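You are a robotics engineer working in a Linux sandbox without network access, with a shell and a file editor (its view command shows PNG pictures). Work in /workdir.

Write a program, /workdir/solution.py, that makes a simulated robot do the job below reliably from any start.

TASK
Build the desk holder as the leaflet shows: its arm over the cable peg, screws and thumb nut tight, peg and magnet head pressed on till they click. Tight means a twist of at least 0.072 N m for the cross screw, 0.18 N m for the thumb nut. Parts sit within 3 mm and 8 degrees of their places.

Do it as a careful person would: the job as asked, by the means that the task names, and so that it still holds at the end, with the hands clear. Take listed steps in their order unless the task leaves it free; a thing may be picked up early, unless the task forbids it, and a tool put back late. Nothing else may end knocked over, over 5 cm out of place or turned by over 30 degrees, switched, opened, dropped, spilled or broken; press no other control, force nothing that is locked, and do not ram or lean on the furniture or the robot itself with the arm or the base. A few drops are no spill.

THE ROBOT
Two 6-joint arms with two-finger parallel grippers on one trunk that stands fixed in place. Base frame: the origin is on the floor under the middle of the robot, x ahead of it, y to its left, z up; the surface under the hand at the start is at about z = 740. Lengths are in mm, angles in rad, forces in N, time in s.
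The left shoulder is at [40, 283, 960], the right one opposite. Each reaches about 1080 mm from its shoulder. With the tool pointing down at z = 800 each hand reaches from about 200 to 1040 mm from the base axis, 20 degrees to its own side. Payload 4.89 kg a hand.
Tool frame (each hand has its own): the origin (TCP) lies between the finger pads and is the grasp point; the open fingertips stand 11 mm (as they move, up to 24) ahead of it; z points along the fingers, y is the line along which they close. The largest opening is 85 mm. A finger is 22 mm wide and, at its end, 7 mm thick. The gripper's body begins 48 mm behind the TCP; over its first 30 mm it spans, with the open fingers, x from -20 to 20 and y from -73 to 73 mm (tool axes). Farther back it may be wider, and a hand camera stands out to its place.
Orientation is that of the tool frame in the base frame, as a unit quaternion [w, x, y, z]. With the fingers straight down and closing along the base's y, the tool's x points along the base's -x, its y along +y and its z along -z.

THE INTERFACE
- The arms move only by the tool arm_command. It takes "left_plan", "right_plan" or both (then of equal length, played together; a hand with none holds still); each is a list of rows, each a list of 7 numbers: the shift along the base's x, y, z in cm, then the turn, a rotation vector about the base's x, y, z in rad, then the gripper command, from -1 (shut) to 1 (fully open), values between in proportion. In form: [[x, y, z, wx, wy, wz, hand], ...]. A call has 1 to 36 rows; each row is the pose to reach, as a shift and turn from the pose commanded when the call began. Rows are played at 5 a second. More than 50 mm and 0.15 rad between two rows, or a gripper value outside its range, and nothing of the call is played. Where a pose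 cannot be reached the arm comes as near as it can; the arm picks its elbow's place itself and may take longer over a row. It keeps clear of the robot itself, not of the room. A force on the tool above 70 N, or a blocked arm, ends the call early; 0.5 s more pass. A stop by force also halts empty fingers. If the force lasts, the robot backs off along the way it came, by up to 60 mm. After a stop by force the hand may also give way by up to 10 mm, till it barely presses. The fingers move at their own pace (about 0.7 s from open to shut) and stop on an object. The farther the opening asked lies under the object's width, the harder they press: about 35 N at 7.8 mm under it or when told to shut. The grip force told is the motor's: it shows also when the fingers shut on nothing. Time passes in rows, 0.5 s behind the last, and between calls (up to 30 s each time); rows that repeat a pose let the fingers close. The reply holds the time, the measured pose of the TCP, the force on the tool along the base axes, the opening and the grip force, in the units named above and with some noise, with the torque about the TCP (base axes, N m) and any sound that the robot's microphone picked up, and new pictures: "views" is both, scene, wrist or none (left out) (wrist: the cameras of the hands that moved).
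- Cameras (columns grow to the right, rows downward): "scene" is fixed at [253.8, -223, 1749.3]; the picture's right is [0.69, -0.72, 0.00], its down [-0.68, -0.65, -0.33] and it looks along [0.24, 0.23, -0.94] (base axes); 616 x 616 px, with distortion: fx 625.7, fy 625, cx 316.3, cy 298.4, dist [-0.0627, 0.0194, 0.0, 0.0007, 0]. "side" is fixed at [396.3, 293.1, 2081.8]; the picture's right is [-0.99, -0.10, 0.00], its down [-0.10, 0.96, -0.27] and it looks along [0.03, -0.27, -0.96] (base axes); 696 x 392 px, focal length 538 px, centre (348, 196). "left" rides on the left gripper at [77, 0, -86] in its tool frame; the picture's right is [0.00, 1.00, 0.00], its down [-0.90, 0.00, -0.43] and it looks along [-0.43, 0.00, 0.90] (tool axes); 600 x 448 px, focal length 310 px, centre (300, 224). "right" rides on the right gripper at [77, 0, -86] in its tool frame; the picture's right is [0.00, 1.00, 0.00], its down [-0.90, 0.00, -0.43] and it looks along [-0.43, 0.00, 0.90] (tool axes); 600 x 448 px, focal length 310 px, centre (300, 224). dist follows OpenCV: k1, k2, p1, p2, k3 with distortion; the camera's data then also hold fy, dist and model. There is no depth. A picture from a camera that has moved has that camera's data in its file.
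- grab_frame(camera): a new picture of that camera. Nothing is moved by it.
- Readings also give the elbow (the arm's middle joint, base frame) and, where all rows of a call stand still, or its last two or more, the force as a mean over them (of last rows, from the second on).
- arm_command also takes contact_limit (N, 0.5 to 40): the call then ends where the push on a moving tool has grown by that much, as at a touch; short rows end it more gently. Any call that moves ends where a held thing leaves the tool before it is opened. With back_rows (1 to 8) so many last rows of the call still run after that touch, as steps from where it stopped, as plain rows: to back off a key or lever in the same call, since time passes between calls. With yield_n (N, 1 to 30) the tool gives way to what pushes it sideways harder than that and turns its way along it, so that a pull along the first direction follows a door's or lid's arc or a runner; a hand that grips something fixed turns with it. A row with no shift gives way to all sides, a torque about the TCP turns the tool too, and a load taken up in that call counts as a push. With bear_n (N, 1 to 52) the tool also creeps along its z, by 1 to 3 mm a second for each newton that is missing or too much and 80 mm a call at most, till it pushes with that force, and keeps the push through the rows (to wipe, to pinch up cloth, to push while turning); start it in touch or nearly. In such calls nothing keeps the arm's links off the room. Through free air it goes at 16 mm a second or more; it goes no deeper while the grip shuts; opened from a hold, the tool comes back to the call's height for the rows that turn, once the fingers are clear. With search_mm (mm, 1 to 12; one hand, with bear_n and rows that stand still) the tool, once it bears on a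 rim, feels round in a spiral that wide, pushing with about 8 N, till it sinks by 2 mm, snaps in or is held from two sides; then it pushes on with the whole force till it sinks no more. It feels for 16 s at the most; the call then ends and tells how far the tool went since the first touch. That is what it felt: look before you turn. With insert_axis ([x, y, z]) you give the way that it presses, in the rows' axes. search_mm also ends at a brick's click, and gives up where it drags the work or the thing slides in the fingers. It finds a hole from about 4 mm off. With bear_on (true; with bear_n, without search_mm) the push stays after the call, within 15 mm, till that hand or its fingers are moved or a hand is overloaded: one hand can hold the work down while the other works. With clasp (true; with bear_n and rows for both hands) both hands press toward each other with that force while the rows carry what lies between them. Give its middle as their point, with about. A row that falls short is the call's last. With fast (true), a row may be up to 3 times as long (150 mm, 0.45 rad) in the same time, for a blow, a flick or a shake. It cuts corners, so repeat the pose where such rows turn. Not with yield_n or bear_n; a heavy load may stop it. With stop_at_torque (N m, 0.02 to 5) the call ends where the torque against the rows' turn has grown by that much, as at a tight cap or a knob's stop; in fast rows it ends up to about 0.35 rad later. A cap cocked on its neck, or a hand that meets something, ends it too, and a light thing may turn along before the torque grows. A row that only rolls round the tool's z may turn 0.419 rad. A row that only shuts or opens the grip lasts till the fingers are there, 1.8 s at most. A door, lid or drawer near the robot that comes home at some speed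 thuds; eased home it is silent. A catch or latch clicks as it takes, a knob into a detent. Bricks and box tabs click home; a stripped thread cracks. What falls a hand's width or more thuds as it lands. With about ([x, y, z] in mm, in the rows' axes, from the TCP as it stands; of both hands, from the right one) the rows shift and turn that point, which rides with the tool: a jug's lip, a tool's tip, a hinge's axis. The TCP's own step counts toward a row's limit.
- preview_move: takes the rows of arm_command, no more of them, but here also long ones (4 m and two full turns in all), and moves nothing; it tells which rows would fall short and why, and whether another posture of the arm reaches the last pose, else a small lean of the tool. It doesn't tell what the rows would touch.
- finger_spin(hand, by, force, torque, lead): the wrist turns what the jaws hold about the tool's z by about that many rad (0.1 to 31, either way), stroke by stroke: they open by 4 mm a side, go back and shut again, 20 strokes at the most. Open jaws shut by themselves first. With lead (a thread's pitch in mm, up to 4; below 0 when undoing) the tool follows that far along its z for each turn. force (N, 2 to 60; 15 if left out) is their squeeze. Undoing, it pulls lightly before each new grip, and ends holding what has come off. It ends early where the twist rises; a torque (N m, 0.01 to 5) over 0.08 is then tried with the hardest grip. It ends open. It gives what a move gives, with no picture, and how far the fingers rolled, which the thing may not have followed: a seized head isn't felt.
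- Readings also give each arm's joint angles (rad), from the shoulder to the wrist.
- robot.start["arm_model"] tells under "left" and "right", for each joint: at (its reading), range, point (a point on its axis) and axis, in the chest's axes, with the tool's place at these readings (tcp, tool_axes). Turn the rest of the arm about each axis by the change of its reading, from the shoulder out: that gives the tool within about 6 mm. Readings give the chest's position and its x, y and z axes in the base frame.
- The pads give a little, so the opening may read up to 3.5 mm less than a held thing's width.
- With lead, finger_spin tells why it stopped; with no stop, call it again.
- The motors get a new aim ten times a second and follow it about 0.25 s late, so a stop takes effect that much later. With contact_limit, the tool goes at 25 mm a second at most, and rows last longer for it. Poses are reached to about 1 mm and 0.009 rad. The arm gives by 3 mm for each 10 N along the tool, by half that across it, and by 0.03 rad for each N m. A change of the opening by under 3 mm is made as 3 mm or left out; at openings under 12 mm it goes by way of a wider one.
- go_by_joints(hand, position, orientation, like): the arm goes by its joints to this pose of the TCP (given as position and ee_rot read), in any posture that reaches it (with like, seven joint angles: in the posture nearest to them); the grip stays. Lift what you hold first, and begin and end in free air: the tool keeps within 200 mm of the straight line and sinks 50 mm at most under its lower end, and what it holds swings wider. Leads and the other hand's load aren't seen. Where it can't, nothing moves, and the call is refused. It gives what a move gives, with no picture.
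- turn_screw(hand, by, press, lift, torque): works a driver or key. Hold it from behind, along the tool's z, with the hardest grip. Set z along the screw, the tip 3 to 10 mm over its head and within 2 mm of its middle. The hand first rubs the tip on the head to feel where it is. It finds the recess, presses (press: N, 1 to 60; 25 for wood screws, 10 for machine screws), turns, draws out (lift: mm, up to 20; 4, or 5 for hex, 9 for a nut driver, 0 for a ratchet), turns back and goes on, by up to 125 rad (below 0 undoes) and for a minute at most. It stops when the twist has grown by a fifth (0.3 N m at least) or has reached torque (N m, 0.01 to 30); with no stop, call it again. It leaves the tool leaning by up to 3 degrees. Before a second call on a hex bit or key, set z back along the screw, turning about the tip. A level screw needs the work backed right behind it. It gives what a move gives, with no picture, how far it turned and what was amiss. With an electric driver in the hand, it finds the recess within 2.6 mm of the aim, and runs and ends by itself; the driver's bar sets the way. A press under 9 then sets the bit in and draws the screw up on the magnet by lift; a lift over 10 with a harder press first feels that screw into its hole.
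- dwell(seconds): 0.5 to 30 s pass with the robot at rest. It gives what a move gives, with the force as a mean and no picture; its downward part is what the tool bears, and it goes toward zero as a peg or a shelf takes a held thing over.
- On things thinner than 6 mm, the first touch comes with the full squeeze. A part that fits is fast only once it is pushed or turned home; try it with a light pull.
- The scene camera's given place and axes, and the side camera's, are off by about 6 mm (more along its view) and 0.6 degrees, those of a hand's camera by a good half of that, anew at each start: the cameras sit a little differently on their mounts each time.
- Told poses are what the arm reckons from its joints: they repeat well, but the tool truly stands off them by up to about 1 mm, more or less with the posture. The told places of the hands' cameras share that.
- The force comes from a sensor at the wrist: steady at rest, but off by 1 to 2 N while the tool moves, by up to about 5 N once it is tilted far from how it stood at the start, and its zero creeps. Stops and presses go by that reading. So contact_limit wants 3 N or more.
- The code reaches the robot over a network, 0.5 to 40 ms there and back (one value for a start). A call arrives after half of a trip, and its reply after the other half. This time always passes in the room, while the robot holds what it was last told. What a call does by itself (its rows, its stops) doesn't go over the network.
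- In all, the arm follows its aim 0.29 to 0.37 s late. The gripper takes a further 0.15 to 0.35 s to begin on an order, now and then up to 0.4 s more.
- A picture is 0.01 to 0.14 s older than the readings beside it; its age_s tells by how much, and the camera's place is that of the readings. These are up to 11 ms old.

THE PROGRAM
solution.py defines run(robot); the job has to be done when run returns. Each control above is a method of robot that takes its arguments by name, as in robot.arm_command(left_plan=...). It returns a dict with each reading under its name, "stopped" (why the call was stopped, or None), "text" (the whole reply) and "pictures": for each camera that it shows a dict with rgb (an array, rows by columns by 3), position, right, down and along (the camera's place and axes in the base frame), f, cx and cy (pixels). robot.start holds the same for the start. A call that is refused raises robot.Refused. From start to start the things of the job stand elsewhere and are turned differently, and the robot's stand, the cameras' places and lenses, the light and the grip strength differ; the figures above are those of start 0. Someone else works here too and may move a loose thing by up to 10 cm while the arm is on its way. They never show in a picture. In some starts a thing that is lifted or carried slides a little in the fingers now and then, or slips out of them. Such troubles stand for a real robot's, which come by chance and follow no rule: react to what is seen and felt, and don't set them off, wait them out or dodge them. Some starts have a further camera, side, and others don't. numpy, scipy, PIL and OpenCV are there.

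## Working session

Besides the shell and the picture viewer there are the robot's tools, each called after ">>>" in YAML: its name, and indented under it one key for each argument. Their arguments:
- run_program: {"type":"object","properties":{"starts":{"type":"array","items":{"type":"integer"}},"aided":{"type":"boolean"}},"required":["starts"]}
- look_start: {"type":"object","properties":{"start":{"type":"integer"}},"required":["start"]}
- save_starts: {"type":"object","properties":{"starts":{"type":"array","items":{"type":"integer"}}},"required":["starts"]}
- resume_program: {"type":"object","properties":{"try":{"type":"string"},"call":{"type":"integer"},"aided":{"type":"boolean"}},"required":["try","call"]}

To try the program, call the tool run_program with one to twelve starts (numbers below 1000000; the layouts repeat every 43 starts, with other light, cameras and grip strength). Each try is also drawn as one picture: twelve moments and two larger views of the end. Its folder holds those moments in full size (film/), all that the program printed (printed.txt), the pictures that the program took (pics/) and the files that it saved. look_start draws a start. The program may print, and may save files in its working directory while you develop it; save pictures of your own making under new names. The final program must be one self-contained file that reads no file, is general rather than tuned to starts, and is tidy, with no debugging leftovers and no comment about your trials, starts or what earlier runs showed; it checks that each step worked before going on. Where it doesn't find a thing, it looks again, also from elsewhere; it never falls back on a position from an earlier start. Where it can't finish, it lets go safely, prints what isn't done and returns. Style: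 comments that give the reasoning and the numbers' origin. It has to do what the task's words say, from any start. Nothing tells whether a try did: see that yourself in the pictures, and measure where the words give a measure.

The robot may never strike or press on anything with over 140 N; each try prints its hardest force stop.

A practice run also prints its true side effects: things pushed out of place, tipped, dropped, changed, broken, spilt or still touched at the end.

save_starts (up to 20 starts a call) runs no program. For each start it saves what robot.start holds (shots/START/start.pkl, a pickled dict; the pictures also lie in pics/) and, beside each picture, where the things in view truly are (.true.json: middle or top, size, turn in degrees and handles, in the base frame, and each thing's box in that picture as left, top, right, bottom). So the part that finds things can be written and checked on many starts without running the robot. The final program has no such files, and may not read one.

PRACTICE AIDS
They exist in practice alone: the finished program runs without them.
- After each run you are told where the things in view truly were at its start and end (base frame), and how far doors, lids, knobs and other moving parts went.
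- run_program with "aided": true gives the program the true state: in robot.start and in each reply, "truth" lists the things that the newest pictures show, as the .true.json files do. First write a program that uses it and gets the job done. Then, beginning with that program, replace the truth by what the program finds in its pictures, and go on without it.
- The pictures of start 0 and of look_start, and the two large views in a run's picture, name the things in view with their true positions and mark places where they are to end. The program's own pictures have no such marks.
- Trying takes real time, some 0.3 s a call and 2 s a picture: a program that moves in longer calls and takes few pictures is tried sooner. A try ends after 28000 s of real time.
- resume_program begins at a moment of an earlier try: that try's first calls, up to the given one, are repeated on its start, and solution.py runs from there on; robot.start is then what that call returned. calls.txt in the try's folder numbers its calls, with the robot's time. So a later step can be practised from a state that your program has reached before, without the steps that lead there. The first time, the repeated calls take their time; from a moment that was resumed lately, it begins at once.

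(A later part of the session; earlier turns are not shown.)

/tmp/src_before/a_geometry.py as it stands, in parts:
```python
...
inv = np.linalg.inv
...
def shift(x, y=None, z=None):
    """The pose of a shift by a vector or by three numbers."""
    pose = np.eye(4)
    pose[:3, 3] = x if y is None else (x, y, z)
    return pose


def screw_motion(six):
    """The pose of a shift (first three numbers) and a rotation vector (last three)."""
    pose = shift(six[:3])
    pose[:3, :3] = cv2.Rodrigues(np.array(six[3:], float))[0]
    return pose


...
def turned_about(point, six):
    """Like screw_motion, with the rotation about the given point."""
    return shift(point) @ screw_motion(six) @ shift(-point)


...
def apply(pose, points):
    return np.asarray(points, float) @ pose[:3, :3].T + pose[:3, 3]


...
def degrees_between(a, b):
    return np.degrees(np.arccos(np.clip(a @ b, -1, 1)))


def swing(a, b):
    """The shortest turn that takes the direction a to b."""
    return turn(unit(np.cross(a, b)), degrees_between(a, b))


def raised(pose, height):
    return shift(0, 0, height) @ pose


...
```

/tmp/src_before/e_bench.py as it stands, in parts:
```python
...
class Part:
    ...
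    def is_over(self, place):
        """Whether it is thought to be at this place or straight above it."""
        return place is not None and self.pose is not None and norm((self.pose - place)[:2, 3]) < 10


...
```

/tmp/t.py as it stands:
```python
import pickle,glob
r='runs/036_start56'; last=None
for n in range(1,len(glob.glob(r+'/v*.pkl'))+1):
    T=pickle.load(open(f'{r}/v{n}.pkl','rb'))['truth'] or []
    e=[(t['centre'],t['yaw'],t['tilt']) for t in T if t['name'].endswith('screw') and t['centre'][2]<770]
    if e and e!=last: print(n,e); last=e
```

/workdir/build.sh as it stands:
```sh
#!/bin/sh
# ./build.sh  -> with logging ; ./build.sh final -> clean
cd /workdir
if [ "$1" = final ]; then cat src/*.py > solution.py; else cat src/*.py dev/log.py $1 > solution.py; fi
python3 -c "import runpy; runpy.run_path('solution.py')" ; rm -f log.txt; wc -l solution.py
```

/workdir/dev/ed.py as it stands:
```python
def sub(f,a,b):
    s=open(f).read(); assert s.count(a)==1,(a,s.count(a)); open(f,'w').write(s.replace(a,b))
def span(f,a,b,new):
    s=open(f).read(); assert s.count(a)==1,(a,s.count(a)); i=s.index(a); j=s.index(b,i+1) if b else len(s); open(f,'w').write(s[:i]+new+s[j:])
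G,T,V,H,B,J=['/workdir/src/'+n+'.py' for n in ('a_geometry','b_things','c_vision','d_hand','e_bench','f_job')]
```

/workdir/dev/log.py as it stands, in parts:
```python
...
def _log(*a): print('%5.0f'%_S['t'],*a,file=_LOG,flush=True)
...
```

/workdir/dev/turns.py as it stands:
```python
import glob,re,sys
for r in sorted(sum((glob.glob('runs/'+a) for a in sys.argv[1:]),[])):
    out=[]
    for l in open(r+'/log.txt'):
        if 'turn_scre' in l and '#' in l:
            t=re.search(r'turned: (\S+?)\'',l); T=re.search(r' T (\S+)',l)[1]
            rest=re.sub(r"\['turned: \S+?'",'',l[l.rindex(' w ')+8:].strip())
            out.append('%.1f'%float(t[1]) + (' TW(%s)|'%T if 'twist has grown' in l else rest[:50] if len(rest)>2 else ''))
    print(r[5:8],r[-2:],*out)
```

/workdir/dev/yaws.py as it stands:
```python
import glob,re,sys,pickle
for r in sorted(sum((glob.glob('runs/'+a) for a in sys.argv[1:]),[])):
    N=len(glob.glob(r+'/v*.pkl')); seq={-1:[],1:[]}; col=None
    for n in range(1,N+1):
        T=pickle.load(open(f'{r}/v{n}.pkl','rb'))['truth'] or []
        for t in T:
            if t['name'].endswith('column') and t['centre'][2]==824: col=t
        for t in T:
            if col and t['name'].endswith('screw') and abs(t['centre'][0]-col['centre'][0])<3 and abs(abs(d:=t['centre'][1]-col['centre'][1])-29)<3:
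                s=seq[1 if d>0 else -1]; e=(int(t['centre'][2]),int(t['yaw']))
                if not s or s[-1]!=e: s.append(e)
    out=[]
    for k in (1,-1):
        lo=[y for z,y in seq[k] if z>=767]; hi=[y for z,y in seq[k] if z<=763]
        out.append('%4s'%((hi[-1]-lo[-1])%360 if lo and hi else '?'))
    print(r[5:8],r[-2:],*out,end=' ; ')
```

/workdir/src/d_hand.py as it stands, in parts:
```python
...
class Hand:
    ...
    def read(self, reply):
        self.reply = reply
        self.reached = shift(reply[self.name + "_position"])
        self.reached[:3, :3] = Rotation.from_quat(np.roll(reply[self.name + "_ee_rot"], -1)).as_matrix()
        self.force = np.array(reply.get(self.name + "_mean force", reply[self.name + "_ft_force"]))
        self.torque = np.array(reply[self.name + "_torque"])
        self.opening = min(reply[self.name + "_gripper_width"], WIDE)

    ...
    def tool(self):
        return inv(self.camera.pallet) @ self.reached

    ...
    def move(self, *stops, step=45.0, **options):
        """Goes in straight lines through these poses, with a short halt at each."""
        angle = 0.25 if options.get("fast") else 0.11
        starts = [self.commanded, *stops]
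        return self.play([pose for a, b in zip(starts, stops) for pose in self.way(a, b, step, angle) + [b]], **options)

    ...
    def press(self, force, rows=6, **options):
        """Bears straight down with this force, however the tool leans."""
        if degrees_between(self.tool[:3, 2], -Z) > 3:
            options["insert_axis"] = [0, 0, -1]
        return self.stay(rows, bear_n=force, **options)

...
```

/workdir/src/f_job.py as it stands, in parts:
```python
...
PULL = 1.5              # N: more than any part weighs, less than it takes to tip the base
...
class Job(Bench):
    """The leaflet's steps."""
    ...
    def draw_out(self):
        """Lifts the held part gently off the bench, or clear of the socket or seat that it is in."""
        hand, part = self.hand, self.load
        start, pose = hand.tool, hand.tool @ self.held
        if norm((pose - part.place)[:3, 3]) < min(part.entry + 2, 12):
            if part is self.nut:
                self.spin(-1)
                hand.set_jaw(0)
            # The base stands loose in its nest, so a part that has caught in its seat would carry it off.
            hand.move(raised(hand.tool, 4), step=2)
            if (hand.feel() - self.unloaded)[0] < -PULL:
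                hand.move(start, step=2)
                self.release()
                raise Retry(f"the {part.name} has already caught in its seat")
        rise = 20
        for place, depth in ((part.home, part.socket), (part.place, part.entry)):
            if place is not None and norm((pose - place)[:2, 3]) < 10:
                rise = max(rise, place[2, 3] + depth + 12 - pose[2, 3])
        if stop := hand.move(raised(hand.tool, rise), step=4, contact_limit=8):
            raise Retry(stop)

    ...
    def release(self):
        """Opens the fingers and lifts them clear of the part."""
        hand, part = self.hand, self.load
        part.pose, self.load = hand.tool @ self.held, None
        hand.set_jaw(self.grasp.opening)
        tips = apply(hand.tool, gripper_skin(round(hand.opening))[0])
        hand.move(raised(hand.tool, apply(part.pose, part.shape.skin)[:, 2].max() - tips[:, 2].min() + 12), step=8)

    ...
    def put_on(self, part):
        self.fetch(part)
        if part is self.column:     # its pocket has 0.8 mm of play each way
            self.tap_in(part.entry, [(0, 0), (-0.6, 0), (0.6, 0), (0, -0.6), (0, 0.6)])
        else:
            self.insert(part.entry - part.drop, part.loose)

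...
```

>>> run_program:
  starts: [86,87,88,89,90,91,92,93,94,95,96,97]
  aided: true

```text
start 86: the program ran to its end; ended at 1444 s after 629 calls; force stops 0; side effects: none; picture: runs/042_start86/film.png
truly, at the start (base frame, mm): flanged column middle [659.0, 99.0, 815.0], turned -173.0 degrees; foot cover middle [435.0, -59.0, 759.0], turned 11.0 degrees; holder arm middle [610.0, -160.0, 773.0], turned -90.0 degrees; nylon washer middle [495.0, -160.0, 762.0], turned -90.0 degrees; cross screw middle [515.0, 140.0, 771.0], turned -90.0 degrees; cross screw middle [515.0, 90.0, 771.0], turned -90.0 degrees; thumb nut middle [399.0, -187.0, 759.0], turned -175.0 degrees; magnet head middle [590.0, -311.0, 761.0], turned 150.0 degrees; cable peg middle [486.0, 67.0, 764.0], turned 83.0 degrees; cross screwdriver middle [553.0, 228.0, 854.0], turned 81.0 degrees; green-sealed box middle [648.0, 435.0, 807.0], turned -90.0 degrees; red-sealed box middle [706.0, 433.0, 807.0], turned -90.0 degrees; blue-sealed box middle [764.0, 435.0, 807.0], turned -90.0 degrees; orange-sealed box middle [822.0, 433.0, 807.0], turned -90.0 degrees; ribbed foam stand middle [735.0, 435.0, 757.0], turned -90.0 degrees; desk holder leaflet middle [862.0, -37.0, 873.0], turned -101.0 degrees
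truly, at the end (base frame, mm): flanged column middle [600.0, -30.0, 824.0], turned 90.0 degrees; foot cover middle [600.0, -30.0, 768.0], turned 90.0 degrees; holder arm middle [574.0, -30.0, 879.0], turned -91.0 degrees; nylon washer middle [600.0, -30.0, 878.0], turned -100.0 degrees; cross screw middle [600.0, -59.0, 763.0], turned 14.0 degrees; cross screw middle [600.0, -1.0, 763.0], turned 60.0 degrees; thumb nut middle [600.0, -30.0, 887.0], turned 172.0 degrees; magnet head middle [548.0, -30.0, 892.0], turned 163.0 degrees; cable peg middle [547.0, -30.0, 766.0], turned 83.0 degrees; export carton back bottom flap middle [646.0, 685.0, 751.0], turned to 0.0 degrees (shut 90.0, open 0.0); green-sealed box middle [648.0, 435.0, 807.0], turned -90.0 degrees; export carton right bottom flap middle [650.0, 655.0, 744.0], turned to -0.0 degrees (shut 90.0, open 0.0)
truly, parts that move: export carton back bottom flap turns from 90 (shut) to 0 (open) degrees: 0 at the start, 0 to 0 on the way, 0 at the end; export carton right bottom flap turns from 90 (shut) to 0 (open) degrees: -0 at the start, -0 to -0 on the way, -0 at the end
The desk holder is built.

start 87: the program ran to its end; ended at 1518 s after 644 calls; force stops 0; side effects: none; picture: runs/042_start87/film.png
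truly, at the start (base frame, mm): flanged column middle [463.0, 187.0, 815.0], turned 180.0 degrees; foot cover middle [318.0, -3.0, 759.0], turned 156.0 degrees; holder arm middle [510.0, -160.0, 773.0], turned -90.0 degrees; nylon washer middle [395.0, -160.0, 762.0], turned -90.0 degrees; cross screw middle [415.0, 140.0, 771.0], turned -90.0 degrees; cross screw middle [415.0, 90.0, 771.0], turned -90.0 degrees; thumb nut middle [338.0, -248.0, 759.0], turned -107.0 degrees; magnet head middle [520.0, -323.0, 761.0], turned 34.0 degrees; cable peg middle [475.0, 52.0, 764.0], turned -130.0 degrees; cross screwdriver middle [453.0, 228.0, 854.0], turned 81.0 degrees; desk holder leaflet middle [731.0, -81.0, 873.0], turned -92.0 degrees; green-sealed box middle [548.0, 435.0, 807.0], turned -90.0 degrees; red-sealed box middle [606.0, 433.0, 807.0], turned -90.0 degrees; blue-sealed box middle [664.0, 435.0, 807.0], turned -90.0 degrees; orange-sealed box middle [722.0, 433.0, 807.0], turned -90.0 degrees; ribbed foam stand middle [635.0, 435.0, 757.0], turned -90.0 degrees
truly, at the end (base frame, mm): flanged column middle [500.0, -30.0, 824.0], turned 90.0 degrees; foot cover middle [499.0, -30.0, 768.0], turned 90.0 degrees; holder arm middle [474.0, -30.0, 879.0], turned -90.0 degrees; nylon washer middle [500.0, -31.0, 878.0], turned -75.0 degrees; thumb nut middle [500.0, -30.0, 887.0], turned -110.0 degrees; magnet head middle [448.0, -30.0, 892.0], turned 34.0 degrees; cable peg middle [447.0, -30.0, 766.0], turned -128.0 degrees
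truly, parts that move: export carton back bottom flap turns from 90 (shut) to 0 (open) degrees: 0 at the start, 0 to 0 on the way, 0 at the end; export carton right bottom flap turns from 90 (shut) to 0 (open) degrees: -0 at the start, -0 to -0 on the way, -0 at the end; export carton back wall turns from 90 (shut) to 0 (open) degrees: 178 at the start, 178 to 178 on the way, 178 at the end; export carton right wall turns from 90 (shut) to 0 (open) degrees: 2 at the start, 2 to 2 on the way, 2 at the end
The desk holder is built.

start 88: the program ran to its end; ended at 1868 s after 866 calls; force stops 0; side effects: none; picture: runs/042_start88/film.png
truly, at the start (base frame, mm): flanged column middle [398.0, 180.0, 815.0], turned 49.0 degrees; foot cover middle [371.0, 19.0, 759.0], turned 67.0 degrees; holder arm middle [560.0, -160.0, 773.0], turned -90.0 degrees; nylon washer middle [445.0, -160.0, 762.0], turned -90.0 degrees; cross screw middle [465.0, 140.0, 771.0], turned -90.0 degrees; cross screw middle [465.0, 90.0, 771.0], turned -90.0 degrees; thumb nut middle [402.0, -221.0, 759.0], turned 121.0 degrees; magnet head middle [509.0, -224.0, 761.0], turned -30.0 degrees; cable peg middle [477.0, 176.0, 764.0], turned 14.0 degrees; cross screwdriver middle [503.0, 228.0, 854.0], turned 81.0 degrees; blue-sealed box middle [714.0, 435.0, 807.0], turned -90.0 degrees; red-sealed box middle [656.0, 433.0, 807.0], turned -90.0 degrees; orange-sealed box middle [772.0, 433.0, 807.0], turned -90.0 degrees; green-sealed box middle [598.0, 435.0, 807.0], turned -90.0 degrees; desk holder leaflet middle [791.0, -103.0, 873.0], turned -81.0 degrees; ribbed foam stand middle [685.0, 435.0, 757.0], turned -90.0 degrees
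truly, at the end (base frame, mm): flanged column middle [549.0, -30.0, 824.0], turned 90.0 degrees; foot cover middle [550.0, -30.0, 768.0], turned 90.0 degrees; holder arm middle [524.0, -30.0, 879.0], turned -90.0 degrees; nylon washer middle [550.0, -31.0, 878.0], turned -91.0 degrees; thumb nut middle [549.0, -30.0, 887.0], turned 94.0 degrees; magnet head middle [498.0, -30.0, 892.0], turned -30.0 degrees; cable peg middle [497.0, -30.0, 766.0], turned -1.0 degrees; export carton back bottom flap middle [596.0, 685.0, 751.0], turned to 0.0 degrees (shut 90.0, open 0.0); green-sealed box middle [598.0, 435.0, 807.0], turned -90.0 degrees; red-sealed box middle [656.0, 433.0, 807.0], turned -90.0 degrees; export carton front bottom flap middle [596.0, 835.0, 742.0], turned to 0.0 degrees (shut 90.0, open 0.0)
truly, parts that move: export carton back bottom flap turns from 90 (shut) to 0 (open) degrees: 0 at the start, 0 to 0 on the way, 0 at the end; export carton front bottom flap turns from 90 (shut) to 0 (open) degrees: 0 at the start, 0 to 0 on the way, 0 at the end; export carton right bottom flap turns from 90 (shut) to 0 (open) degrees: -0 at the start, -0 to -0 on the way, -0 at the end
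Starting over with tightening the screws: stopped in row 11 (right hand): the held thing left the tool; the co
Starting over with tightening the screws: stopped in row 19 (left hand): the held thing left the tool; the com
Starting over with tightening the screws: the screwdriver has swivelled in the fingers
Starting over with sliding the foot cover on: stopped in row 5 (left hand): the held thing left the tool; the 
The desk holder is built.

start 89: the program ran to its end; ended at 1474 s after 651 calls; force stops 0; side effects: none; picture: runs/042_start89/film.png
truly, at the start (base frame, mm): flanged column middle [409.0, 219.0, 815.0], turned 19.0 degrees; foot cover middle [640.0, 164.0, 759.0], turned 151.0 degrees; holder arm middle [610.0, -160.0, 773.0], turned -90.0 degrees; nylon washer middle [495.0, -160.0, 762.0], turned -90.0 degrees; cross screw middle [515.0, 140.0, 771.0], turned -90.0 degrees; cross screw middle [515.0, 90.0, 771.0], turned -90.0 degrees; thumb nut middle [435.0, 25.0, 759.0], turned 113.0 degrees; magnet head middle [574.0, -333.0, 761.0], turned -146.0 degrees; cable peg middle [624.0, -207.0, 764.0], turned -64.0 degrees; cross screwdriver middle [553.0, 229.0, 854.0], turned 81.0 degrees; red-sealed box middle [706.0, 433.0, 807.0], turned -90.0 degrees; green-sealed box middle [648.0, 435.0, 807.0], turned -90.0 degrees; blue-sealed box middle [764.0, 435.0, 807.0], turned -90.0 degrees; orange-sealed box middle [822.0, 433.0, 807.0], turned -90.0 degrees; ribbed foam stand middle [735.0, 435.0, 757.0], turned -90.0 degrees; desk holder leaflet middle [838.0, 21.0, 873.0], turned -89.0 degrees
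truly, at the end (base frame, mm): flanged column middle [600.0, -29.0, 824.0], turned -90.0 degrees; foot cover middle [600.0, -29.0, 768.0], turned 90.0 degrees; holder arm middle [575.0, -30.0, 879.0], turned -90.0 degrees; nylon washer middle [600.0, -29.0, 878.0], turned -89.0 degrees; thumb nut middle [600.0, -29.0, 887.0], turned 93.0 degrees; magnet head middle [548.0, -30.0, 892.0], turned -147.0 degrees; cable peg middle [547.0, -30.0, 766.0], turned -64.0 degrees; export carton back bottom flap middle [646.0, 685.0, 751.0], turned to 0.0 degrees (shut 90.0, open 0.0); green-sealed box middle [648.0, 435.0, 807.0], turned -90.0 degrees
truly, parts that move: export carton back bottom flap turns from 90 (shut) to 0 (open) degrees: 0 at the start, 0 to 0 on the way, 0 at the end; export carton right bottom flap turns from 90 (shut) to 0 (open) degrees: -0 at the start, -0 to -0 on the way, -0 at the end
The desk holder is built.

start 90: the program ran to its end; ended at 1498 s after 621 calls; force stops 0; side effects: none; picture: runs/042_start90/film.png
truly, at the start (base frame, mm): flanged column middle [668.0, 64.0, 815.0], turned 93.0 degrees; foot cover middle [377.0, -78.0, 759.0], turned -76.0 degrees; holder arm middle [610.0, -160.0, 773.0], turned -90.0 degrees; nylon washer middle [495.0, -160.0, 762.0], turned -90.0 degrees; cross screw middle [515.0, 140.0, 771.0], turned -90.0 degrees; cross screw middle [515.0, 90.0, 771.0], turned -90.0 degrees; thumb nut middle [380.0, 25.0, 759.0], turned 64.0 degrees; magnet head middle [467.0, -330.0, 761.0], turned 12.0 degrees; cable peg middle [631.0, -279.0, 764.0], turned -133.0 degrees; cross screwdriver middle [553.0, 228.0, 854.0], turned 81.0 degrees; green-sealed box middle [648.0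, 435.0, 807.0], turned -90.0 degrees; weighted base middle [575.0, -30.0, 758.0], turned -90.0 degrees; desk holder pallet middle [535.0, -30.0, 781.0], turned -90.0 degrees; red-sealed box middle [706.0, 433.0, 807.0], turned -90.0 degrees; blue-sealed box middle [764.0, 435.0, 807.0], turned -90.0 degrees; ribbed foam stand middle [735.0, 435.0, 757.0], turned -90.0 degrees
truly, at the end (base frame, mm): flanged column middle [600.0, -30.0, 824.0], turned 90.0 degrees; foot cover middle [600.0, -30.0, 768.0], turned -90.0 degrees; holder arm middle [574.0, -30.0, 879.0], turned -90.0 degrees; nylon washer middle [600.0, -30.0, 878.0], turned -90.0 degrees; cross screw middle [600.0, -59.0, 763.0], turned 11.0 degrees; cross screw middle [600.0, -1.0, 763.0], turned 62.0 degrees; thumb nut middle [600.0, -30.0, 887.0], turned 54.0 degrees; magnet head middle [548.0, -30.0, 892.0], turned 19.0 degrees; cable peg middle [547.0, -30.0, 766.0], turned -136.0 degrees; export carton back bottom flap middle [646.0, 685.0, 751.0], turned to 0.0 degrees (shut 90.0, open 0.0); green-sealed box middle [648.0, 435.0, 807.0], turned -90.0 degrees; export carton right bottom flap middle [650.0, 655.0, 744.0], turned to -0.0 degrees (shut 90.0, open 0.0)
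truly, parts that move: export carton back bottom flap turns from 90 (shut) to 0 (open) degrees: 0 at the start, 0 to 0 on the way, 0 at the end; export carton right bottom flap turns from 90 (shut) to 0 (open) degrees: -0 at the start, -0 to -0 on the way, -0 at the end
The desk holder is built.

start 91: the program ran to its end; ended at 1504 s after 646 calls; force stops 0; side effects: none; picture: runs/042_start91/film.png
truly, at the start (base frame, mm): flanged column middle [613.0, 139.0, 815.0], turned -75.0 degrees; foot cover middle [395.0, 287.0, 759.0], turned -107.0 degrees; holder arm middle [560.0, -60.0, 773.0], turned -90.0 degrees; nylon washer middle [445.0, -60.0, 762.0], turned -90.0 degrees; cross screw middle [465.0, 240.0, 771.0], turned -90.0 degrees; cross screw middle [465.0, 190.0, 771.0], turned -90.0 degrees; thumb nut middle [421.0, 167.0, 759.0], turned 110.0 degrees; magnet head middle [405.0, 89.0, 761.0], turned 83.0 degrees; cable peg middle [346.0, -73.0, 764.0], turned -36.0 degrees; cross screwdriver middle [503.0, 328.0, 854.0], turned 81.0 degrees; green-sealed box middle [598.0, 535.0, 807.0], turned -90.0 degrees; red-sealed box middle [656.0, 533.0, 807.0], turned -90.0 degrees; weighted base middle [525.0, 70.0, 758.0], turned -90.0 degrees; desk holder pallet middle [485.0, 70.0, 781.0], turned -90.0 degrees; blue-sealed box middle [714.0, 535.0, 807.0], turned -90.0 degrees; desk holder leaflet middle [786.0, 115.0, 873.0], turned -98.0 degrees
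truly, at the end (base frame, mm): flanged column middle [550.0, 70.0, 824.0], turned -90.0 degrees; foot cover middle [549.0, 70.0, 768.0], turned -90.0 degrees; holder arm middle [524.0, 70.0, 879.0], turned -91.0 degrees; nylon washer middle [550.0, 69.0, 878.0], turned -90.0 degrees; thumb nut middle [550.0, 70.0, 887.0], turned 92.0 degrees; magnet head middle [498.0, 70.0, 892.0], turned 83.0 degrees; cable peg middle [497.0, 70.0, 766.0], turned -35.0 degrees; green-sealed box middle [598.0, 535.0, 807.0], turned -90.0 degrees; red-sealed box middle [656.0, 533.0, 807.0], turned -90.0 degrees; cross screwdriver middle [507.0, 328.0, 854.0], turned 108.0 degrees; blue-sealed box middle [714.0, 535.0, 807.0], turned -90.0 degrees; export carton back bottom flap middle [596.0, 785.0, 751.0], turned to 0.0 degrees (shut 90.0, open 0.0); ribbed foam stand middle [685.0, 535.0, 757.0], turned -90.0 degrees
truly, parts that move: export carton right bottom flap turns from 90 (shut) to 0 (open) degrees: -0 at the start, -0 to -0 on the way, -0 at the end; export carton back bottom flap turns from 90 (shut) to 0 (open) degrees: 0 at the start, 0 to 0 on the way, 0 at the end
The desk holder is built.

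start 92: the program ran to its end; ended at 1501 s after 653 calls; force stops 0; side effects: none; picture: runs/042_start92/film.png
truly, at the start (base frame, mm): flanged column middle [666.0, 211.0, 815.0], turned -5.0 degrees; foot cover middle [470.0, 73.0, 759.0], turned 86.0 degrees; holder arm middle [660.0, -110.0, 773.0], turned -90.0 degrees; nylon washer middle [545.0, -110.0, 762.0], turned -90.0 degrees; cross screw middle [565.0, 190.0, 771.0], turned -90.0 degrees; cross screw middle [565.0, 140.0, 771.0], turned -90.0 degrees; thumb nut middle [678.0, -185.0, 759.0], turned 36.0 degrees; magnet head middle [729.0, -277.0, 761.0], turned 49.0 degrees; cable peg middle [612.0, -278.0, 764.0], turned 137.0 degrees; cross screwdriver middle [603.0, 278.0, 854.0], turned 81.0 degrees; weighted base middle [625.0, 20.0, 758.0], turned -90.0 degrees; desk holder pallet middle [585.0, 20.0, 781.0], turned -90.0 degrees; green-sealed box middle [698.0, 485.0, 807.0], turned -90.0 degrees; red-sealed box middle [756.0, 483.0, 807.0], turned -90.0 degrees
truly, at the end (base frame, mm): flanged column middle [649.0, 20.0, 824.0], turned -90.0 degrees; foot cover middle [649.0, 21.0, 768.0], turned -90.0 degrees; holder arm middle [624.0, 20.0, 879.0], turned -90.0 degrees; nylon washer middle [650.0, 20.0, 878.0], turned -90.0 degrees; thumb nut middle [649.0, 20.0, 887.0], turned 24.0 degrees; magnet head middle [598.0, 20.0, 892.0], turned 48.0 degrees; cable peg middle [597.0, 20.0, 766.0], turned 142.0 degrees; green-sealed box middle [698.0, 485.0, 807.0], turned -90.0 degrees
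The desk holder is built.

start 93: the program ran to its end; ended at 1513 s after 644 calls; force stops 0; side effects: none; picture: runs/042_start93/film.png
truly, at the start (base frame, mm): flanged column middle [744.0, -202.0, 815.0], turned 81.0 degrees; foot cover middle [458.0, -202.0, 759.0], turned -166.0 degrees; holder arm middle [660.0, -160.0, 773.0], turned -90.0 degrees; nylon washer middle [545.0, -160.0, 762.0], turned -90.0 degrees; cross screw middle [565.0, 140.0, 771.0], turned -90.0 degrees; cross screw middle [565.0, 90.0, 771.0], turned -90.0 degrees; thumb nut middle [446.0, -74.0, 759.0], turned -177.0 degrees; magnet head middle [631.0, -350.0, 756.0], turned -111.0 degrees; cable peg middle [508.0, -325.0, 764.0], turned -75.0 degrees; cross screwdriver middle [603.0, 228.0, 854.0], turned 81.0 degrees; weighted base middle [625.0, -30.0, 758.0], turned -90.0 degrees; desk holder pallet middle [585.0, -30.0, 781.0], turned -90.0 degrees; desk holder leaflet middle [908.0, 46.0, 873.0], turned -85.0 degrees
truly, at the end (base frame, mm): flanged column middle [650.0, -30.0, 824.0], turned 90.0 degrees; foot cover middle [650.0, -29.0, 768.0], turned -90.0 degrees; holder arm middle [625.0, -29.0, 879.0], turned -91.0 degrees; nylon washer middle [650.0, -30.0, 878.0], turned -84.0 degrees; thumb nut middle [650.0, -30.0, 887.0], turned 173.0 degrees; magnet head middle [598.0, -29.0, 892.0], turned -132.0 degrees; cable peg middle [597.0, -30.0, 766.0], turned -75.0 degrees; export carton back bottom flap middle [696.0, 685.0, 751.0], turned to 0.0 degrees (shut 90.0, open 0.0); green-sealed box middle [698.0, 435.0, 807.0], turned -90.0 degrees
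truly, parts that move: export carton back bottom flap turns from 90 (shut) to 0 (open) degrees: 0 at the start, 0 to 0 on the way, 0 at the end
The desk holder is built.

start 94: the program ran to its end; ended at 1497 s after 660 calls; force stops 0; side effects: none; picture: runs/042_start94/film.png
truly, at the start (base frame, mm): flanged column middle [533.0, 267.0, 815.0], turned 122.0 degrees; foot cover middle [516.0, 184.0, 759.0], turned 162.0 degrees; holder arm middle [510.0, -60.0, 773.0], turned -90.0 degrees; nylon washer middle [395.0, -60.0, 762.0], turned -90.0 degrees; cross screw middle [415.0, 240.0, 771.0], turned -90.0 degrees; cross screw middle [415.0, 190.0, 771.0], turned -90.0 degrees; thumb nut middle [382.0, -3.0, 759.0], turned 31.0 degrees; magnet head middle [376.0, -235.0, 761.0], turned -136.0 degrees; cable peg middle [495.0, -95.0, 764.0], turned 96.0 degrees; cross screwdriver middle [453.0, 328.0, 854.0], turned 81.0 degrees; green-sealed box middle [548.0, 535.0, 807.0], turned -90.0 degrees; desk holder leaflet middle [729.0, -4.0, 873.0], turned -93.0 degrees; red-sealed box middle [606.0, 533.0, 807.0], turned -90.0 degrees; blue-sealed box middle [664.0, 535.0, 807.0], turned -90.0 degrees; weighted base middle [475.0, 70.0, 758.0], turned -90.0 degrees; ribbed foam stand middle [635.0, 535.0, 757.0], turned -90.0 degrees
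truly, at the end (base frame, mm): flanged column middle [500.0, 70.0, 824.0], turned 90.0 degrees; foot cover middle [500.0, 70.0, 768.0], turned 91.0 degrees; holder arm middle [475.0, 70.0, 879.0], turned -90.0 degrees; nylon washer middle [500.0, 70.0, 878.0], turned -86.0 degrees; thumb nut middle [500.0, 70.0, 887.0], turned 5.0 degrees; magnet head middle [448.0, 70.0, 892.0], turned -61.0 degrees; cable peg middle [447.0, 70.0, 766.0], turned 101.0 degrees; green-sealed box middle [548.0, 535.0, 807.0], turned -90.0 degrees; red-sealed box middle [606.0, 533.0, 807.0], turned -90.0 degrees; blue-sealed box middle [664.0, 535.0, 807.0], turned -90.0 degrees; cross screwdriver middle [453.0, 329.0, 854.0], turned 78.0 degrees; export carton back bottom flap middle [546.0, 785.0, 751.0], turned to 0.0 degrees (shut 90.0, open 0.0); ribbed foam stand middle [635.0, 535.0, 757.0], turned -90.0 degrees; orange-sealed box middle [722.0, 533.0, 807.0], turned -90.0 degrees; export carton back wall middle [660.0, 785.0, 751.0], turned to 178.0 degrees (shut 90.0, open 0.0)
truly, parts that move: export carton right bottom flap turns from 90 (shut) to 0 (open) degrees: -0 at the start, -0 to -0 on the way, -0 at the end; export carton back bottom flap turns from 90 (shut) to 0 (open) degrees: 0 at the start, 0 to 0 on the way, 0 at the end; export carton back wall turns from 90 (shut) to 0 (open) degrees: 178 at the start, 178 to 178 on the way, 178 at the end
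The desk holder is built.

start 95: the program ran to its end; ended at 1715 s after 786 calls; force stops 0; side effects: none; picture: runs/042_start95/film.png
truly, at the start (base frame, mm): flanged column middle [539.0, 219.0, 815.0], turned -106.0 degrees; foot cover middle [286.0, 209.0, 759.0], turned 69.0 degrees; holder arm middle [460.0, -110.0, 773.0], turned -90.0 degrees; nylon washer middle [345.0, -110.0, 762.0], turned -90.0 degrees; cross screw middle [365.0, 190.0, 771.0], turned -90.0 degrees; cross screw middle [365.0, 140.0, 771.0], turned -90.0 degrees; thumb nut middle [329.0, -41.0, 759.0], turned -62.0 degrees; magnet head middle [281.0, -266.0, 761.0], turned -57.0 degrees; cable peg middle [588.0, -6.0, 752.0], turned -142.0 degrees; cross screwdriver middle [403.0, 278.0, 854.0], turned 81.0 degrees; desk holder leaflet middle [698.0, -57.0, 873.0], turned -94.0 degrees; blue-sealed box middle [614.0, 485.0, 807.0], turned -90.0 degrees; red-sealed box middle [556.0, 483.0, 807.0], turned -90.0 degrees; orange-sealed box middle [672.0, 483.0, 807.0], turned -90.0 degrees; green-sealed box middle [498.0, 485.0, 807.0], turned -90.0 degrees; ribbed foam stand middle [585.0, 485.0, 757.0], turned -90.0 degrees
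truly, at the end (base frame, mm): flanged column middle [449.0, 19.0, 824.0], turned -90.0 degrees; foot cover middle [449.0, 19.0, 768.0], turned 90.0 degrees; holder arm middle [424.0, 19.0, 879.0], turned -90.0 degrees; nylon washer middle [450.0, 19.0, 878.0], turned -95.0 degrees; thumb nut middle [449.0, 19.0, 887.0], turned -89.0 degrees; magnet head middle [397.0, 19.0, 892.0], turned 19.0 degrees; cable peg middle [397.0, 20.0, 766.0], turned -128.0 degrees; green-sealed box middle [498.0, 485.0, 807.0], turned -90.0 degrees; red-sealed box middle [556.0, 483.0, 807.0], turned -90.0 degrees; export carton back bottom flap middle [496.0, 735.0, 751.0], turned to 0.0 degrees (shut 90.0, open 0.0); blue-sealed box middle [614.0, 485.0, 807.0], turned -90.0 degrees; export carton back wall middle [610.0, 735.0, 751.0], turned to 178.0 degrees (shut 90.0, open 0.0); orange-sealed box middle [672.0, 483.0, 807.0], turned -90.0 degrees; ribbed foam stand middle [585.0, 485.0, 757.0], turned -90.0 degrees; cross screwdriver middle [403.0, 278.0, 854.0], turned 78.0 degrees
truly, parts that move: export carton back wall turns from 90 (shut) to 0 (open) degrees: 178 at the start, 178 to 178 on the way, 178 at the end; export carton back bottom flap turns from 90 (shut) to 0 (open) degrees: 0 at the start, 0 to 0 on the way, 0 at the end; export carton right bottom flap turns from 90 (shut) to 0 (open) degrees: -0 at the start, -0 to -0 on the way, -0 at the end
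Starting over with pressing in the cable peg: the cable peg did not go home
Starting over with pressing in the cable peg: the cable peg has already caught in its seat
The desk holder is built.

start 96: the program ran to its end; ended at 1784 s after 886 calls; force stops 0; side effects: none; picture: runs/042_start96/film.png
truly, at the start (base frame, mm): flanged column middle [588.0, 226.0, 815.0], turned 82.0 degrees; foot cover middle [286.0, 190.0, 759.0], turned 124.0 degrees; holder arm middle [510.0, -60.0, 773.0], turned -90.0 degrees; nylon washer middle [395.0, -60.0, 762.0], turned -90.0 degrees; cross screw middle [415.0, 240.0, 771.0], turned -90.0 degrees; cross screw middle [415.0, 190.0, 771.0], turned -90.0 degrees; thumb nut middle [460.0, -248.0, 753.0], turned 54.0 degrees; magnet head middle [365.0, -6.0, 761.0], turned 1.0 degrees; cable peg middle [287.0, -70.0, 764.0], turned -130.0 degrees; cross screwdriver middle [453.0, 328.0, 854.0], turned 81.0 degrees; desk holder leaflet middle [740.0, 208.0, 873.0], turned -91.0 degrees; red-sealed box middle [606.0, 533.0, 807.0], turned -90.0 degrees; green-sealed box middle [548.0, 535.0, 807.0], turned -90.0 degrees; blue-sealed box middle [664.0, 535.0, 807.0], turned -90.0 degrees; orange-sealed box middle [722.0, 533.0, 807.0], turned -90.0 degrees; ribbed foam stand middle [635.0, 535.0, 757.0], turned -90.0 degrees
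truly, at the end (base frame, mm): flanged column middle [500.0, 70.0, 824.0], turned 90.0 degrees; foot cover middle [500.0, 69.0, 768.0], turned 90.0 degrees; holder arm middle [475.0, 70.0, 879.0], turned -90.0 degrees; nylon washer middle [500.0, 70.0, 878.0], turned -134.0 degrees; thumb nut middle [500.0, 70.0, 887.0], turned 93.0 degrees; magnet head middle [448.0, 70.0, 892.0], turned -4.0 degrees; cable peg middle [447.0, 70.0, 766.0], turned -129.0 degrees; green-sealed box middle [548.0, 535.0, 807.0], turned -90.0 degrees; red-sealed box middle [606.0, 533.0, 807.0], turned -90.0 degrees; blue-sealed box middle [664.0, 535.0, 807.0], turned -90.0 degrees; cross screwdriver middle [453.0, 328.0, 854.0], turned 80.0 degrees; export carton right bottom flap middle [550.0, 755.0, 744.0], turned to -0.0 degrees (shut 90.0, open 0.0); export carton back bottom flap middle [546.0, 785.0, 751.0], turned to 0.0 degrees (shut 90.0, open 0.0); ribbed foam stand middle [635.0, 535.0, 757.0], turned -90.0 degrees; orange-sealed box middle [722.0, 533.0, 807.0], turned -90.0 degrees; export carton back wall middle [660.0, 785.0, 751.0], turned to 178.0 degrees (shut 90.0, open 0.0)
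truly, parts that move: export carton right bottom flap turns from 90 (shut) to 0 (open) degrees: -0 at the start, -0 to -0 on the way, -0 at the end; export carton back bottom flap turns from 90 (shut) to 0 (open) degrees: 0 at the start, 0 to 0 on the way, 0 at the end; export carton back wall turns from 90 (shut) to 0 (open) degrees: 178 at the start, 178 to 178 on the way, 178 at the end
Starting over with setting the second screw in: stopped in row 10 (left hand): the held thing left the tool; t
Starting over with sliding the foot cover on: stopped in row 8 (right hand): the held thing left the tool; the
Starting over with sliding the foot cover on: there is no way to grip the foot cover
Starting over with sliding the foot cover on: stopped in row 7 (right hand): the held thing left the tool; the
The desk holder is built.

start 97: the program ran to its end; ended at 1492 s after 683 calls; force stops 0; side effects: none; picture: runs/042_start97/film.png
truly, at the start (base frame, mm): flanged column middle [605.0, 246.0, 815.0], turned -45.0 degrees; foot cover middle [326.0, 305.0, 759.0], turned -91.0 degrees; holder arm middle [560.0, -60.0, 773.0], turned -90.0 degrees; nylon washer middle [445.0, -60.0, 762.0], turned -90.0 degrees; cross screw middle [465.0, 240.0, 771.0], turned -90.0 degrees; cross screw middle [465.0, 190.0, 771.0], turned -90.0 degrees; thumb nut middle [620.0, 95.0, 759.0], turned -21.0 degrees; magnet head middle [376.0, -222.0, 761.0], turned 28.0 degrees; cable peg middle [449.0, -18.0, 764.0], turned -156.0 degrees; cross screwdriver middle [503.0, 328.0, 854.0], turned 81.0 degrees; green-sealed box middle [598.0, 535.0, 807.0], turned -90.0 degrees; red-sealed box middle [656.0, 533.0, 807.0], turned -90.0 degrees; blue-sealed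 box middle [714.0, 535.0, 807.0], turned -90.0 degrees; desk holder leaflet middle [793.0, 179.0, 873.0], turned -94.0 degrees; orange-sealed box middle [772.0, 533.0, 807.0], turned -90.0 degrees; ribbed foam stand middle [685.0, 535.0, 757.0], turned -90.0 degrees
truly, at the end (base frame, mm): flanged column middle [550.0, 70.0, 824.0], turned -90.0 degrees; foot cover middle [550.0, 70.0, 768.0], turned -90.0 degrees; holder arm middle [525.0, 70.0, 879.0], turned -90.0 degrees; nylon washer middle [550.0, 70.0, 878.0], turned -89.0 degrees; thumb nut middle [550.0, 70.0, 887.0], turned -86.0 degrees; magnet head middle [498.0, 69.0, 892.0], turned 29.0 degrees; cable peg middle [497.0, 70.0, 766.0], turned -155.0 degrees; green-sealed box middle [598.0, 535.0, 807.0], turned -90.0 degrees; red-sealed box middle [656.0, 533.0, 807.0], turned -90.0 degrees; cross screwdriver middle [505.0, 330.0, 854.0], turned 95.0 degrees; export carton back bottom flap middle [596.0, 785.0, 751.0], turned to 0.0 degrees (shut 90.0, open 0.0); blue-sealed box middle [714.0, 535.0, 807.0], turned -90.0 degrees; ribbed foam stand middle [685.0, 535.0, 757.0], turned -90.0 degrees
truly, parts that move: export carton right bottom flap turns from 90 (shut) to 0 (open) degrees: -0 at the start, -0 to -0 on the way, -0 at the end; export carton back bottom flap turns from 90 (shut) to 0 (open) degrees: 0 at the start, 0 to 0 on the way, 0 at the end
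The desk holder is built.
```

```bash
cd /workdir; python3 dev/yaws.py '042_*'; echo; ./lg 042 95 "===== pressing in" 46 190 "check_hold|track|preview"
```

```text
042 86  120  119 ; 042 87  118  117 ; 042 88  122  116 ; 042 89  122  120 ; 042 90  122  116 ; 042 91  120  117 ; 042 92  121  119 ; 042 93  120  118 ; 042 94  120  119 ; 042 95  121  116 ; 042 96  158  120 ; 042 97  125  119 ; 
   31 ===== pressing in the cable peg #36 cpu 20
   56 inspect [cable peg] -> mid(203.4 -25.4 0.0 t180.0 y-180.0) s0.72 v11 true(203 -25 0 t180)
   56 plan [cable peg] right pick[195 -11 15 lean -39 -23 spin 120] put[13 -238 26 lean 22 39 spin 150] open34 grip[ 0.  0. 14.]/1.2 w20.0 a0.0 final=0 v11
   78 pick [cable peg] v12 (203.5 -25.6 12.0 t180.0 y-60.0) w19.7
  104 lower [] -> -0.05 
  108 set_down [] 
  134 calibrate [] ('left', 21, array([384.69,  19.5 , 752.11]), array([-0.67, -0.35, -5.8 ]))
  137 inspect [cable peg] -> mid(0.0 -231.5 9.9 t90.0 y151.4) s0.65 v19 true(-0 -232 10 t90)
  137 plan [cable peg] left pick[-17 -222 29 lean -18 -30 spin -31] put[28 -9 33 lean 28 48 spin -30] open34 grip[ 0  0 18]/1.5 w20.0 a0.0 final=1 v19
  156 pick [cable peg] v20 (11.0 -238.2 9.9 t90.0 y-30.5) w19.7
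  178 lower [] -> 5.79 
  195    #123 {'bear_n': 10, 'search_mm': 4, ax} p [416.3, 9.1, 786.8] F [3.3, 6.6, 9.4] T -0.18 w 19.7 ['the left tool went since the first touch: [3.1, -0.8, -2.6]']
  197    #124 {'bear_n': 10, ax} p [416.2, 8.9, 786.8] F [5.4, 8.1, 9.9] T -0.22 w 19.7 []
  211 measure [cable peg] -> inf [fit(13.2 -0.4 7.3 t0.0 y0.3) s0.40 m110 fit(12.8 -0.4 6.8 t6.6 y0.5) s0.64 m290] v23 true(13 -1 18 t10)
  219 measure [cable peg] -> inf [fit(12.6 -0.2 7.5 t0.0 y0.0) s0.41 m124 fit(12.5 -0.4 6.4 t6.8 y0.2) s0.70 m332] v25 true(13 -1 18 t10)
  226 inspect [cable peg] -> mid(13.4 -0.7 18.5 t8.5 y0.4) s0.63 v27 true(13 -1 18 t10)
  226 plan [cable peg] left pick[16 -2 39 lean 5 7 spin -30] put[12 0 35 lean 0 0 spin -30] open34 grip[ 0  0 15]/7.0 w20.0 a-0.0 final=1 v27
  254 !! pick Retry the cable peg has already caught in its seat v28 
  263 measure [cable peg] -> inf [fit(12.6 -0.1 7.6 t0.1 y0.4) s0.36 m84 fit(12.6 -0.1 6.9 t6.2 y0.6) s0.64 m287] v30 true(13 -1 18 t9)
  270 inspect [cable peg] -> mid(13.6 -0.7 18.9 t7.7 y-20.1) s0.65 v32 true(13 -1 18 t9)
  270 plan [cable peg] left pick[16 -2 39 lean 5 6 spin -35] put[12 0 35 lean 0 0 spin -30] open34 grip[ 0  0 15]/7.0 w20.0 a-0.0 final=1 v32
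  294 pick [cable peg] v33 (12.0 0.1 7.0 t7.7 y-35.3) w19.7
  306 lower [] -> 6.01 
  315    #218 {'bear_n': 22, 'search_mm': 4} p [395.3, 20.4, 787.0] F [-0.7, -0.2, 2.3] T 0.05 w 19.7 ['the left tool went since the first touch: [-1.3, 0.3, -5.4]', 'heard: snap', 'sank']
  316    #219 {'bear_n': 22} p [395.2, 20.5, 786.9] F [-6.6, 2.1, 20.8] T 0.05 w 19.7 []
  330 measure [cable peg] -> 0.67 [fit(11.7 0.0 2.7 t0.2 y0.5) s0.63 m285 fit(11.8 0.0 2.8 t1.0 y0.5) s0.64 m293] v36 true(11 0 14 t1)
  330 ===== setting the column in its pocket #231 cpu 46
  338 inspect [column] -> mid(154.1 199.0 63.0 t0.0 y164.1) s0.50 v38 true(154 199 63 t0)
  338 plan [column] left pick[154 199 101 lean 0 0 spin 14] put[65 0 110 lean 0 0 spin 30] open32 grip[ 0  0 92]/16.0 w18.0 a0.0 final=1 v38
  362 pick [column] v40 (154.2 198.9 0.0 t0.0 y164.4) w17.6
  388 lower [] -> -0.38 
  400 measure [column] -> -0.45 [fit(64.6 0.2 8.6 t0.1 y0.0) s0.70 m742 fit(64.6 0.2 8.5 t0.1 y0.0) s0.70 m741] v43 true(64 0 72 t0)
  400 ===== setting the first screw in #275 cpu 60
  406 measure [column] -> -0.49 [fit(64.5 0.2 8.5 t0.1 y0.1) s0.68 m713 fit(64.6 0.1 8.4 t0.1 y0.1) s0.69 m721] v45 true(64 0 72 t0)
  413 inspect [screw] -> mid(-19.9 120.3 19.0 t0.0 y0.0) s0.52 v47 true(-20 170 19 t0)(-20 120 19 t0)
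  413 plan [screw] left pick[-12 125 44 lean -13 22 spin 30] put[69 37 42 lean -22 12 spin 60] open23 grip[ 0  0 12]/3.0 w9.2 a-0.0 final=1 v47
  437 pick [screw] v48 (-19.8 120.3 12.0 t0.0 y30.0) w9.2
  453 lower [] -> -0.68 
  464 measure [screw] -> 0.37 [fit(64.8 29.2 8.4 t0.0 y0.1) s0.55 m92 fit(64.9 29.0 8.3 t0.4 y0.1) s0.56 m97] v51 true(-20 170 19 t0)(65 29 15 t0)
  464 ===== setting the second screw in #325 cpu 72
  471 inspect [screw] -> mid(-20.0 170.2 19.0 t0.0 y0.0) s0.52 v53 true(-20 170 19 t0)(65 29 15 t0)
  471 plan [screw] left pick[-11 168 44 lean 6 24 spin -15] put[67 -38 42 lean 24 6 spin -75] open23 grip[ 0  0 12]/3.0 w9.2 a-0.0 final=1 v53
  495 pick [screw] v54 (-19.9 170.2 12.0 t0.0 y-15.0) w8.9
  523 lower [] -> -0.02 
  534 measure [screw] -> 0.72 [fit(64.6 -29.0 8.7 t0.0 y-0.3) s0.51 m80 fit(64.7 -28.6 9.1 t0.4 y-0.3) s0.52 m82] v57 true(65 -29 15 t0)(65 29 15 t0)
  534 ===== tightening the screws #367 cpu 80
```

```bash
cd /workdir && sed -i "s/036_start56/042_start96/" /tmp/t.py && python3 /tmp/t.py | cut -c1-120 | tail -12; python3 dev/turns.py 042_start96; grep -a -h "measure \[screw" runs/042_start96/log.txt | cut -c1-170; grep -a -c "already caught" runs/0[34]*/log.txt | grep -v ":0"
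```

```text
33 [([500.0, 99.0, 767.0], 64.0, 0)]
38 [([383.0, 213.0, 755.0], -82.0, 75), ([500.0, 99.0, 767.0], 64.0, 0)]
46 [([500.0, 99.0, 767.0], 64.0, 0)]
51 [([500.0, 41.0, 767.0], 86.0, 0), ([500.0, 99.0, 767.0], 64.0, 0)]
61 [([500.0, 41.0, 767.0], 86.0, 0), ([500.0, 99.0, 767.0], 26.0, 0)]
64 [([500.0, 41.0, 767.0], 86.0, 0), ([500.0, 99.0, 763.0], -177.0, 0)]
67 [([500.0, 41.0, 763.0], -154.0, 0), ([500.0, 99.0, 763.0], -177.0, 0)]
111 [([500.0, 41.0, 763.0], -153.0, 0), ([500.0, 99.0, 763.0], -176.0, 0)]
117 [([500.0, 41.0, 763.0], -154.0, 0), ([500.0, 99.0, 763.0], -176.0, 0)]
042 96 1.9, 'stopped: the bit has found no recess'] 12.7 8.3 0.6 TW(0.0)| 13.7 8.3 6.3 TW(-0.01)|
  284 measure [screw] -> 0.37 [fit(65.1 29.3 8.4 t0.0 y0.2) s0.64 m128 fit(65.2 29.2 8.5 t0.2 y0.2) s0.66 m135] v34 true(-20 170 19 t0)(65 29 16 t0)
  501 measure [screw] -> -0.13 [fit(64.9 -29.1 7.9 t0.0 y-0.2) s0.64 m117 fit(65.4 -29.1 7.8 t0.3 y-0.2) s0.65 m118] v52 true(65 -29 16 t0)(65 29 16 t0)
  509 measure [screw] -> -0.01 [fit(65.1 28.9 8.0 t0.0 y-0.2) s0.59 m109 fit(65.0 29.0 8.7 t0.2 y-0.2) s0.55 m100] v54 true(65 -29 16 t0)(65 29 16 t0)
 1148 measure [screw] -> -4.09 [fit(64.9 29.0 6.7 t0.0 y0.1) s0.51 m85 fit(65.1 29.2 3.9 t0.2 y0.1) s0.60 m114] v72 true(65 -29 12 t0)(65 29 12 t0)
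 1156 measure [screw] -> -3.31 [fit(65.1 -28.6 4.7 t0.0 y-0.2) s0.58 m108 fit(65.2 -28.5 4.9 t0.2 y-0.2) s0.58 m108] v74 true(65 -29 12 t0)(65 29 12 t0)
runs/033_start34/log.txt:28
runs/042_start95/log.txt:2
```

```bash
cd /workdir && cat > /tmp/e.py <<'E'
exec(open('/workdir/dev/ed.py').read())
sub(J,'''                hand.move(start, step=2)
''','''                hand.move(start, step=2)
                foot = shift(pose[:3, 3])       # it may have caught by being cocked, so it is set straight
                hand.move(foot @ swing(pose[:3, 2], Z) @ inv(foot) @ start, step=1, contact_limit=8)
''')
E
python3 /tmp/e.py; grep -a -E "measure|inspect|caught" runs/033_start34/log.txt | grep -a -B3 -m2 "PRINT.*caught" | cut -c1-190; cat > /tmp/m.py <<'E'
_st=Job.steps
def _cock(self,p,deg,force):
    self.put_on(p); h=self.hand; pose=h.tool@self.held
    a=np.radians(deg)*h.tool[:3,1]
    if degrees_between((screw_motion(np.r_[0,0,0,a])@h.tool)[:3,2],-Z)<degrees_between(h.tool[:3,2],-Z): a=-a
    h.move(turned_about(apply(pose,(0,0,1.5)),np.r_[0,0,0,a])@h.tool,step=1)
    if force: h.press(force); h.press(force)
    h.move(raised(h.tool,-1*bool(force))); self.release(); _log('INJECT')
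_do=Job.draw_out
def _do2(self):
    global PULL
    if self.load is self.peg and not _S.get('once') and self.peg.is_over(self.peg.place) and _S.get('inj'): PULL=-9; _S['once']=1
    try: _do(self)
    finally: PULL=1.5
Job.draw_out=_do2
def _st2(self):
    s=_st(self)
    return s[:1]+[('cock',lambda:(_cock(self,self.peg,12,10),_S.update(inj=1)))]+s[1:3]+[('cock',lambda:_cock(self,self.screws[0],14,0))]+s[3:4]+[('cock',lambda:_cock(self,self.screws[1],14,3))]+s[4:5]
Job.steps=_st2
E
./build.sh /tmp/m.py
```

```text
  814 inspect [screw] -> mid(65.3 -29.2 15.0 t0.0 y0.4) s0.42 v94 true(66 -29 15 t0)(65 29 16 t0)
  827 inspect [screw] -> mid(65.0 -28.7 16.2 t0.0 y0.4) s0.42 v97 true(66 -29 15 t0)(65 29 16 t0)
  856 !! pick Retry the screw has already caught in its seat v98 
  856 PRINT Starting over with fetch screw: the screw has already caught in its seat shut 8.8
  865 inspect [screw] -> mid(64.3 -29.5 14.9 t9.6 y-89.3) s0.41 v100 true(66 -29 15 t0)(66 29 16 t0)
  875 inspect [screw] -> mid(65.0 -29.2 16.0 t0.0 y-89.8) s0.45 v103 true(66 -29 15 t0)(66 29 16 t0)
  905 !! pick Retry the screw has already caught in its seat v104 
  905 PRINT Starting over with fetch screw: the screw has already caught in its seat shut 8.8
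2147 solution.py
```

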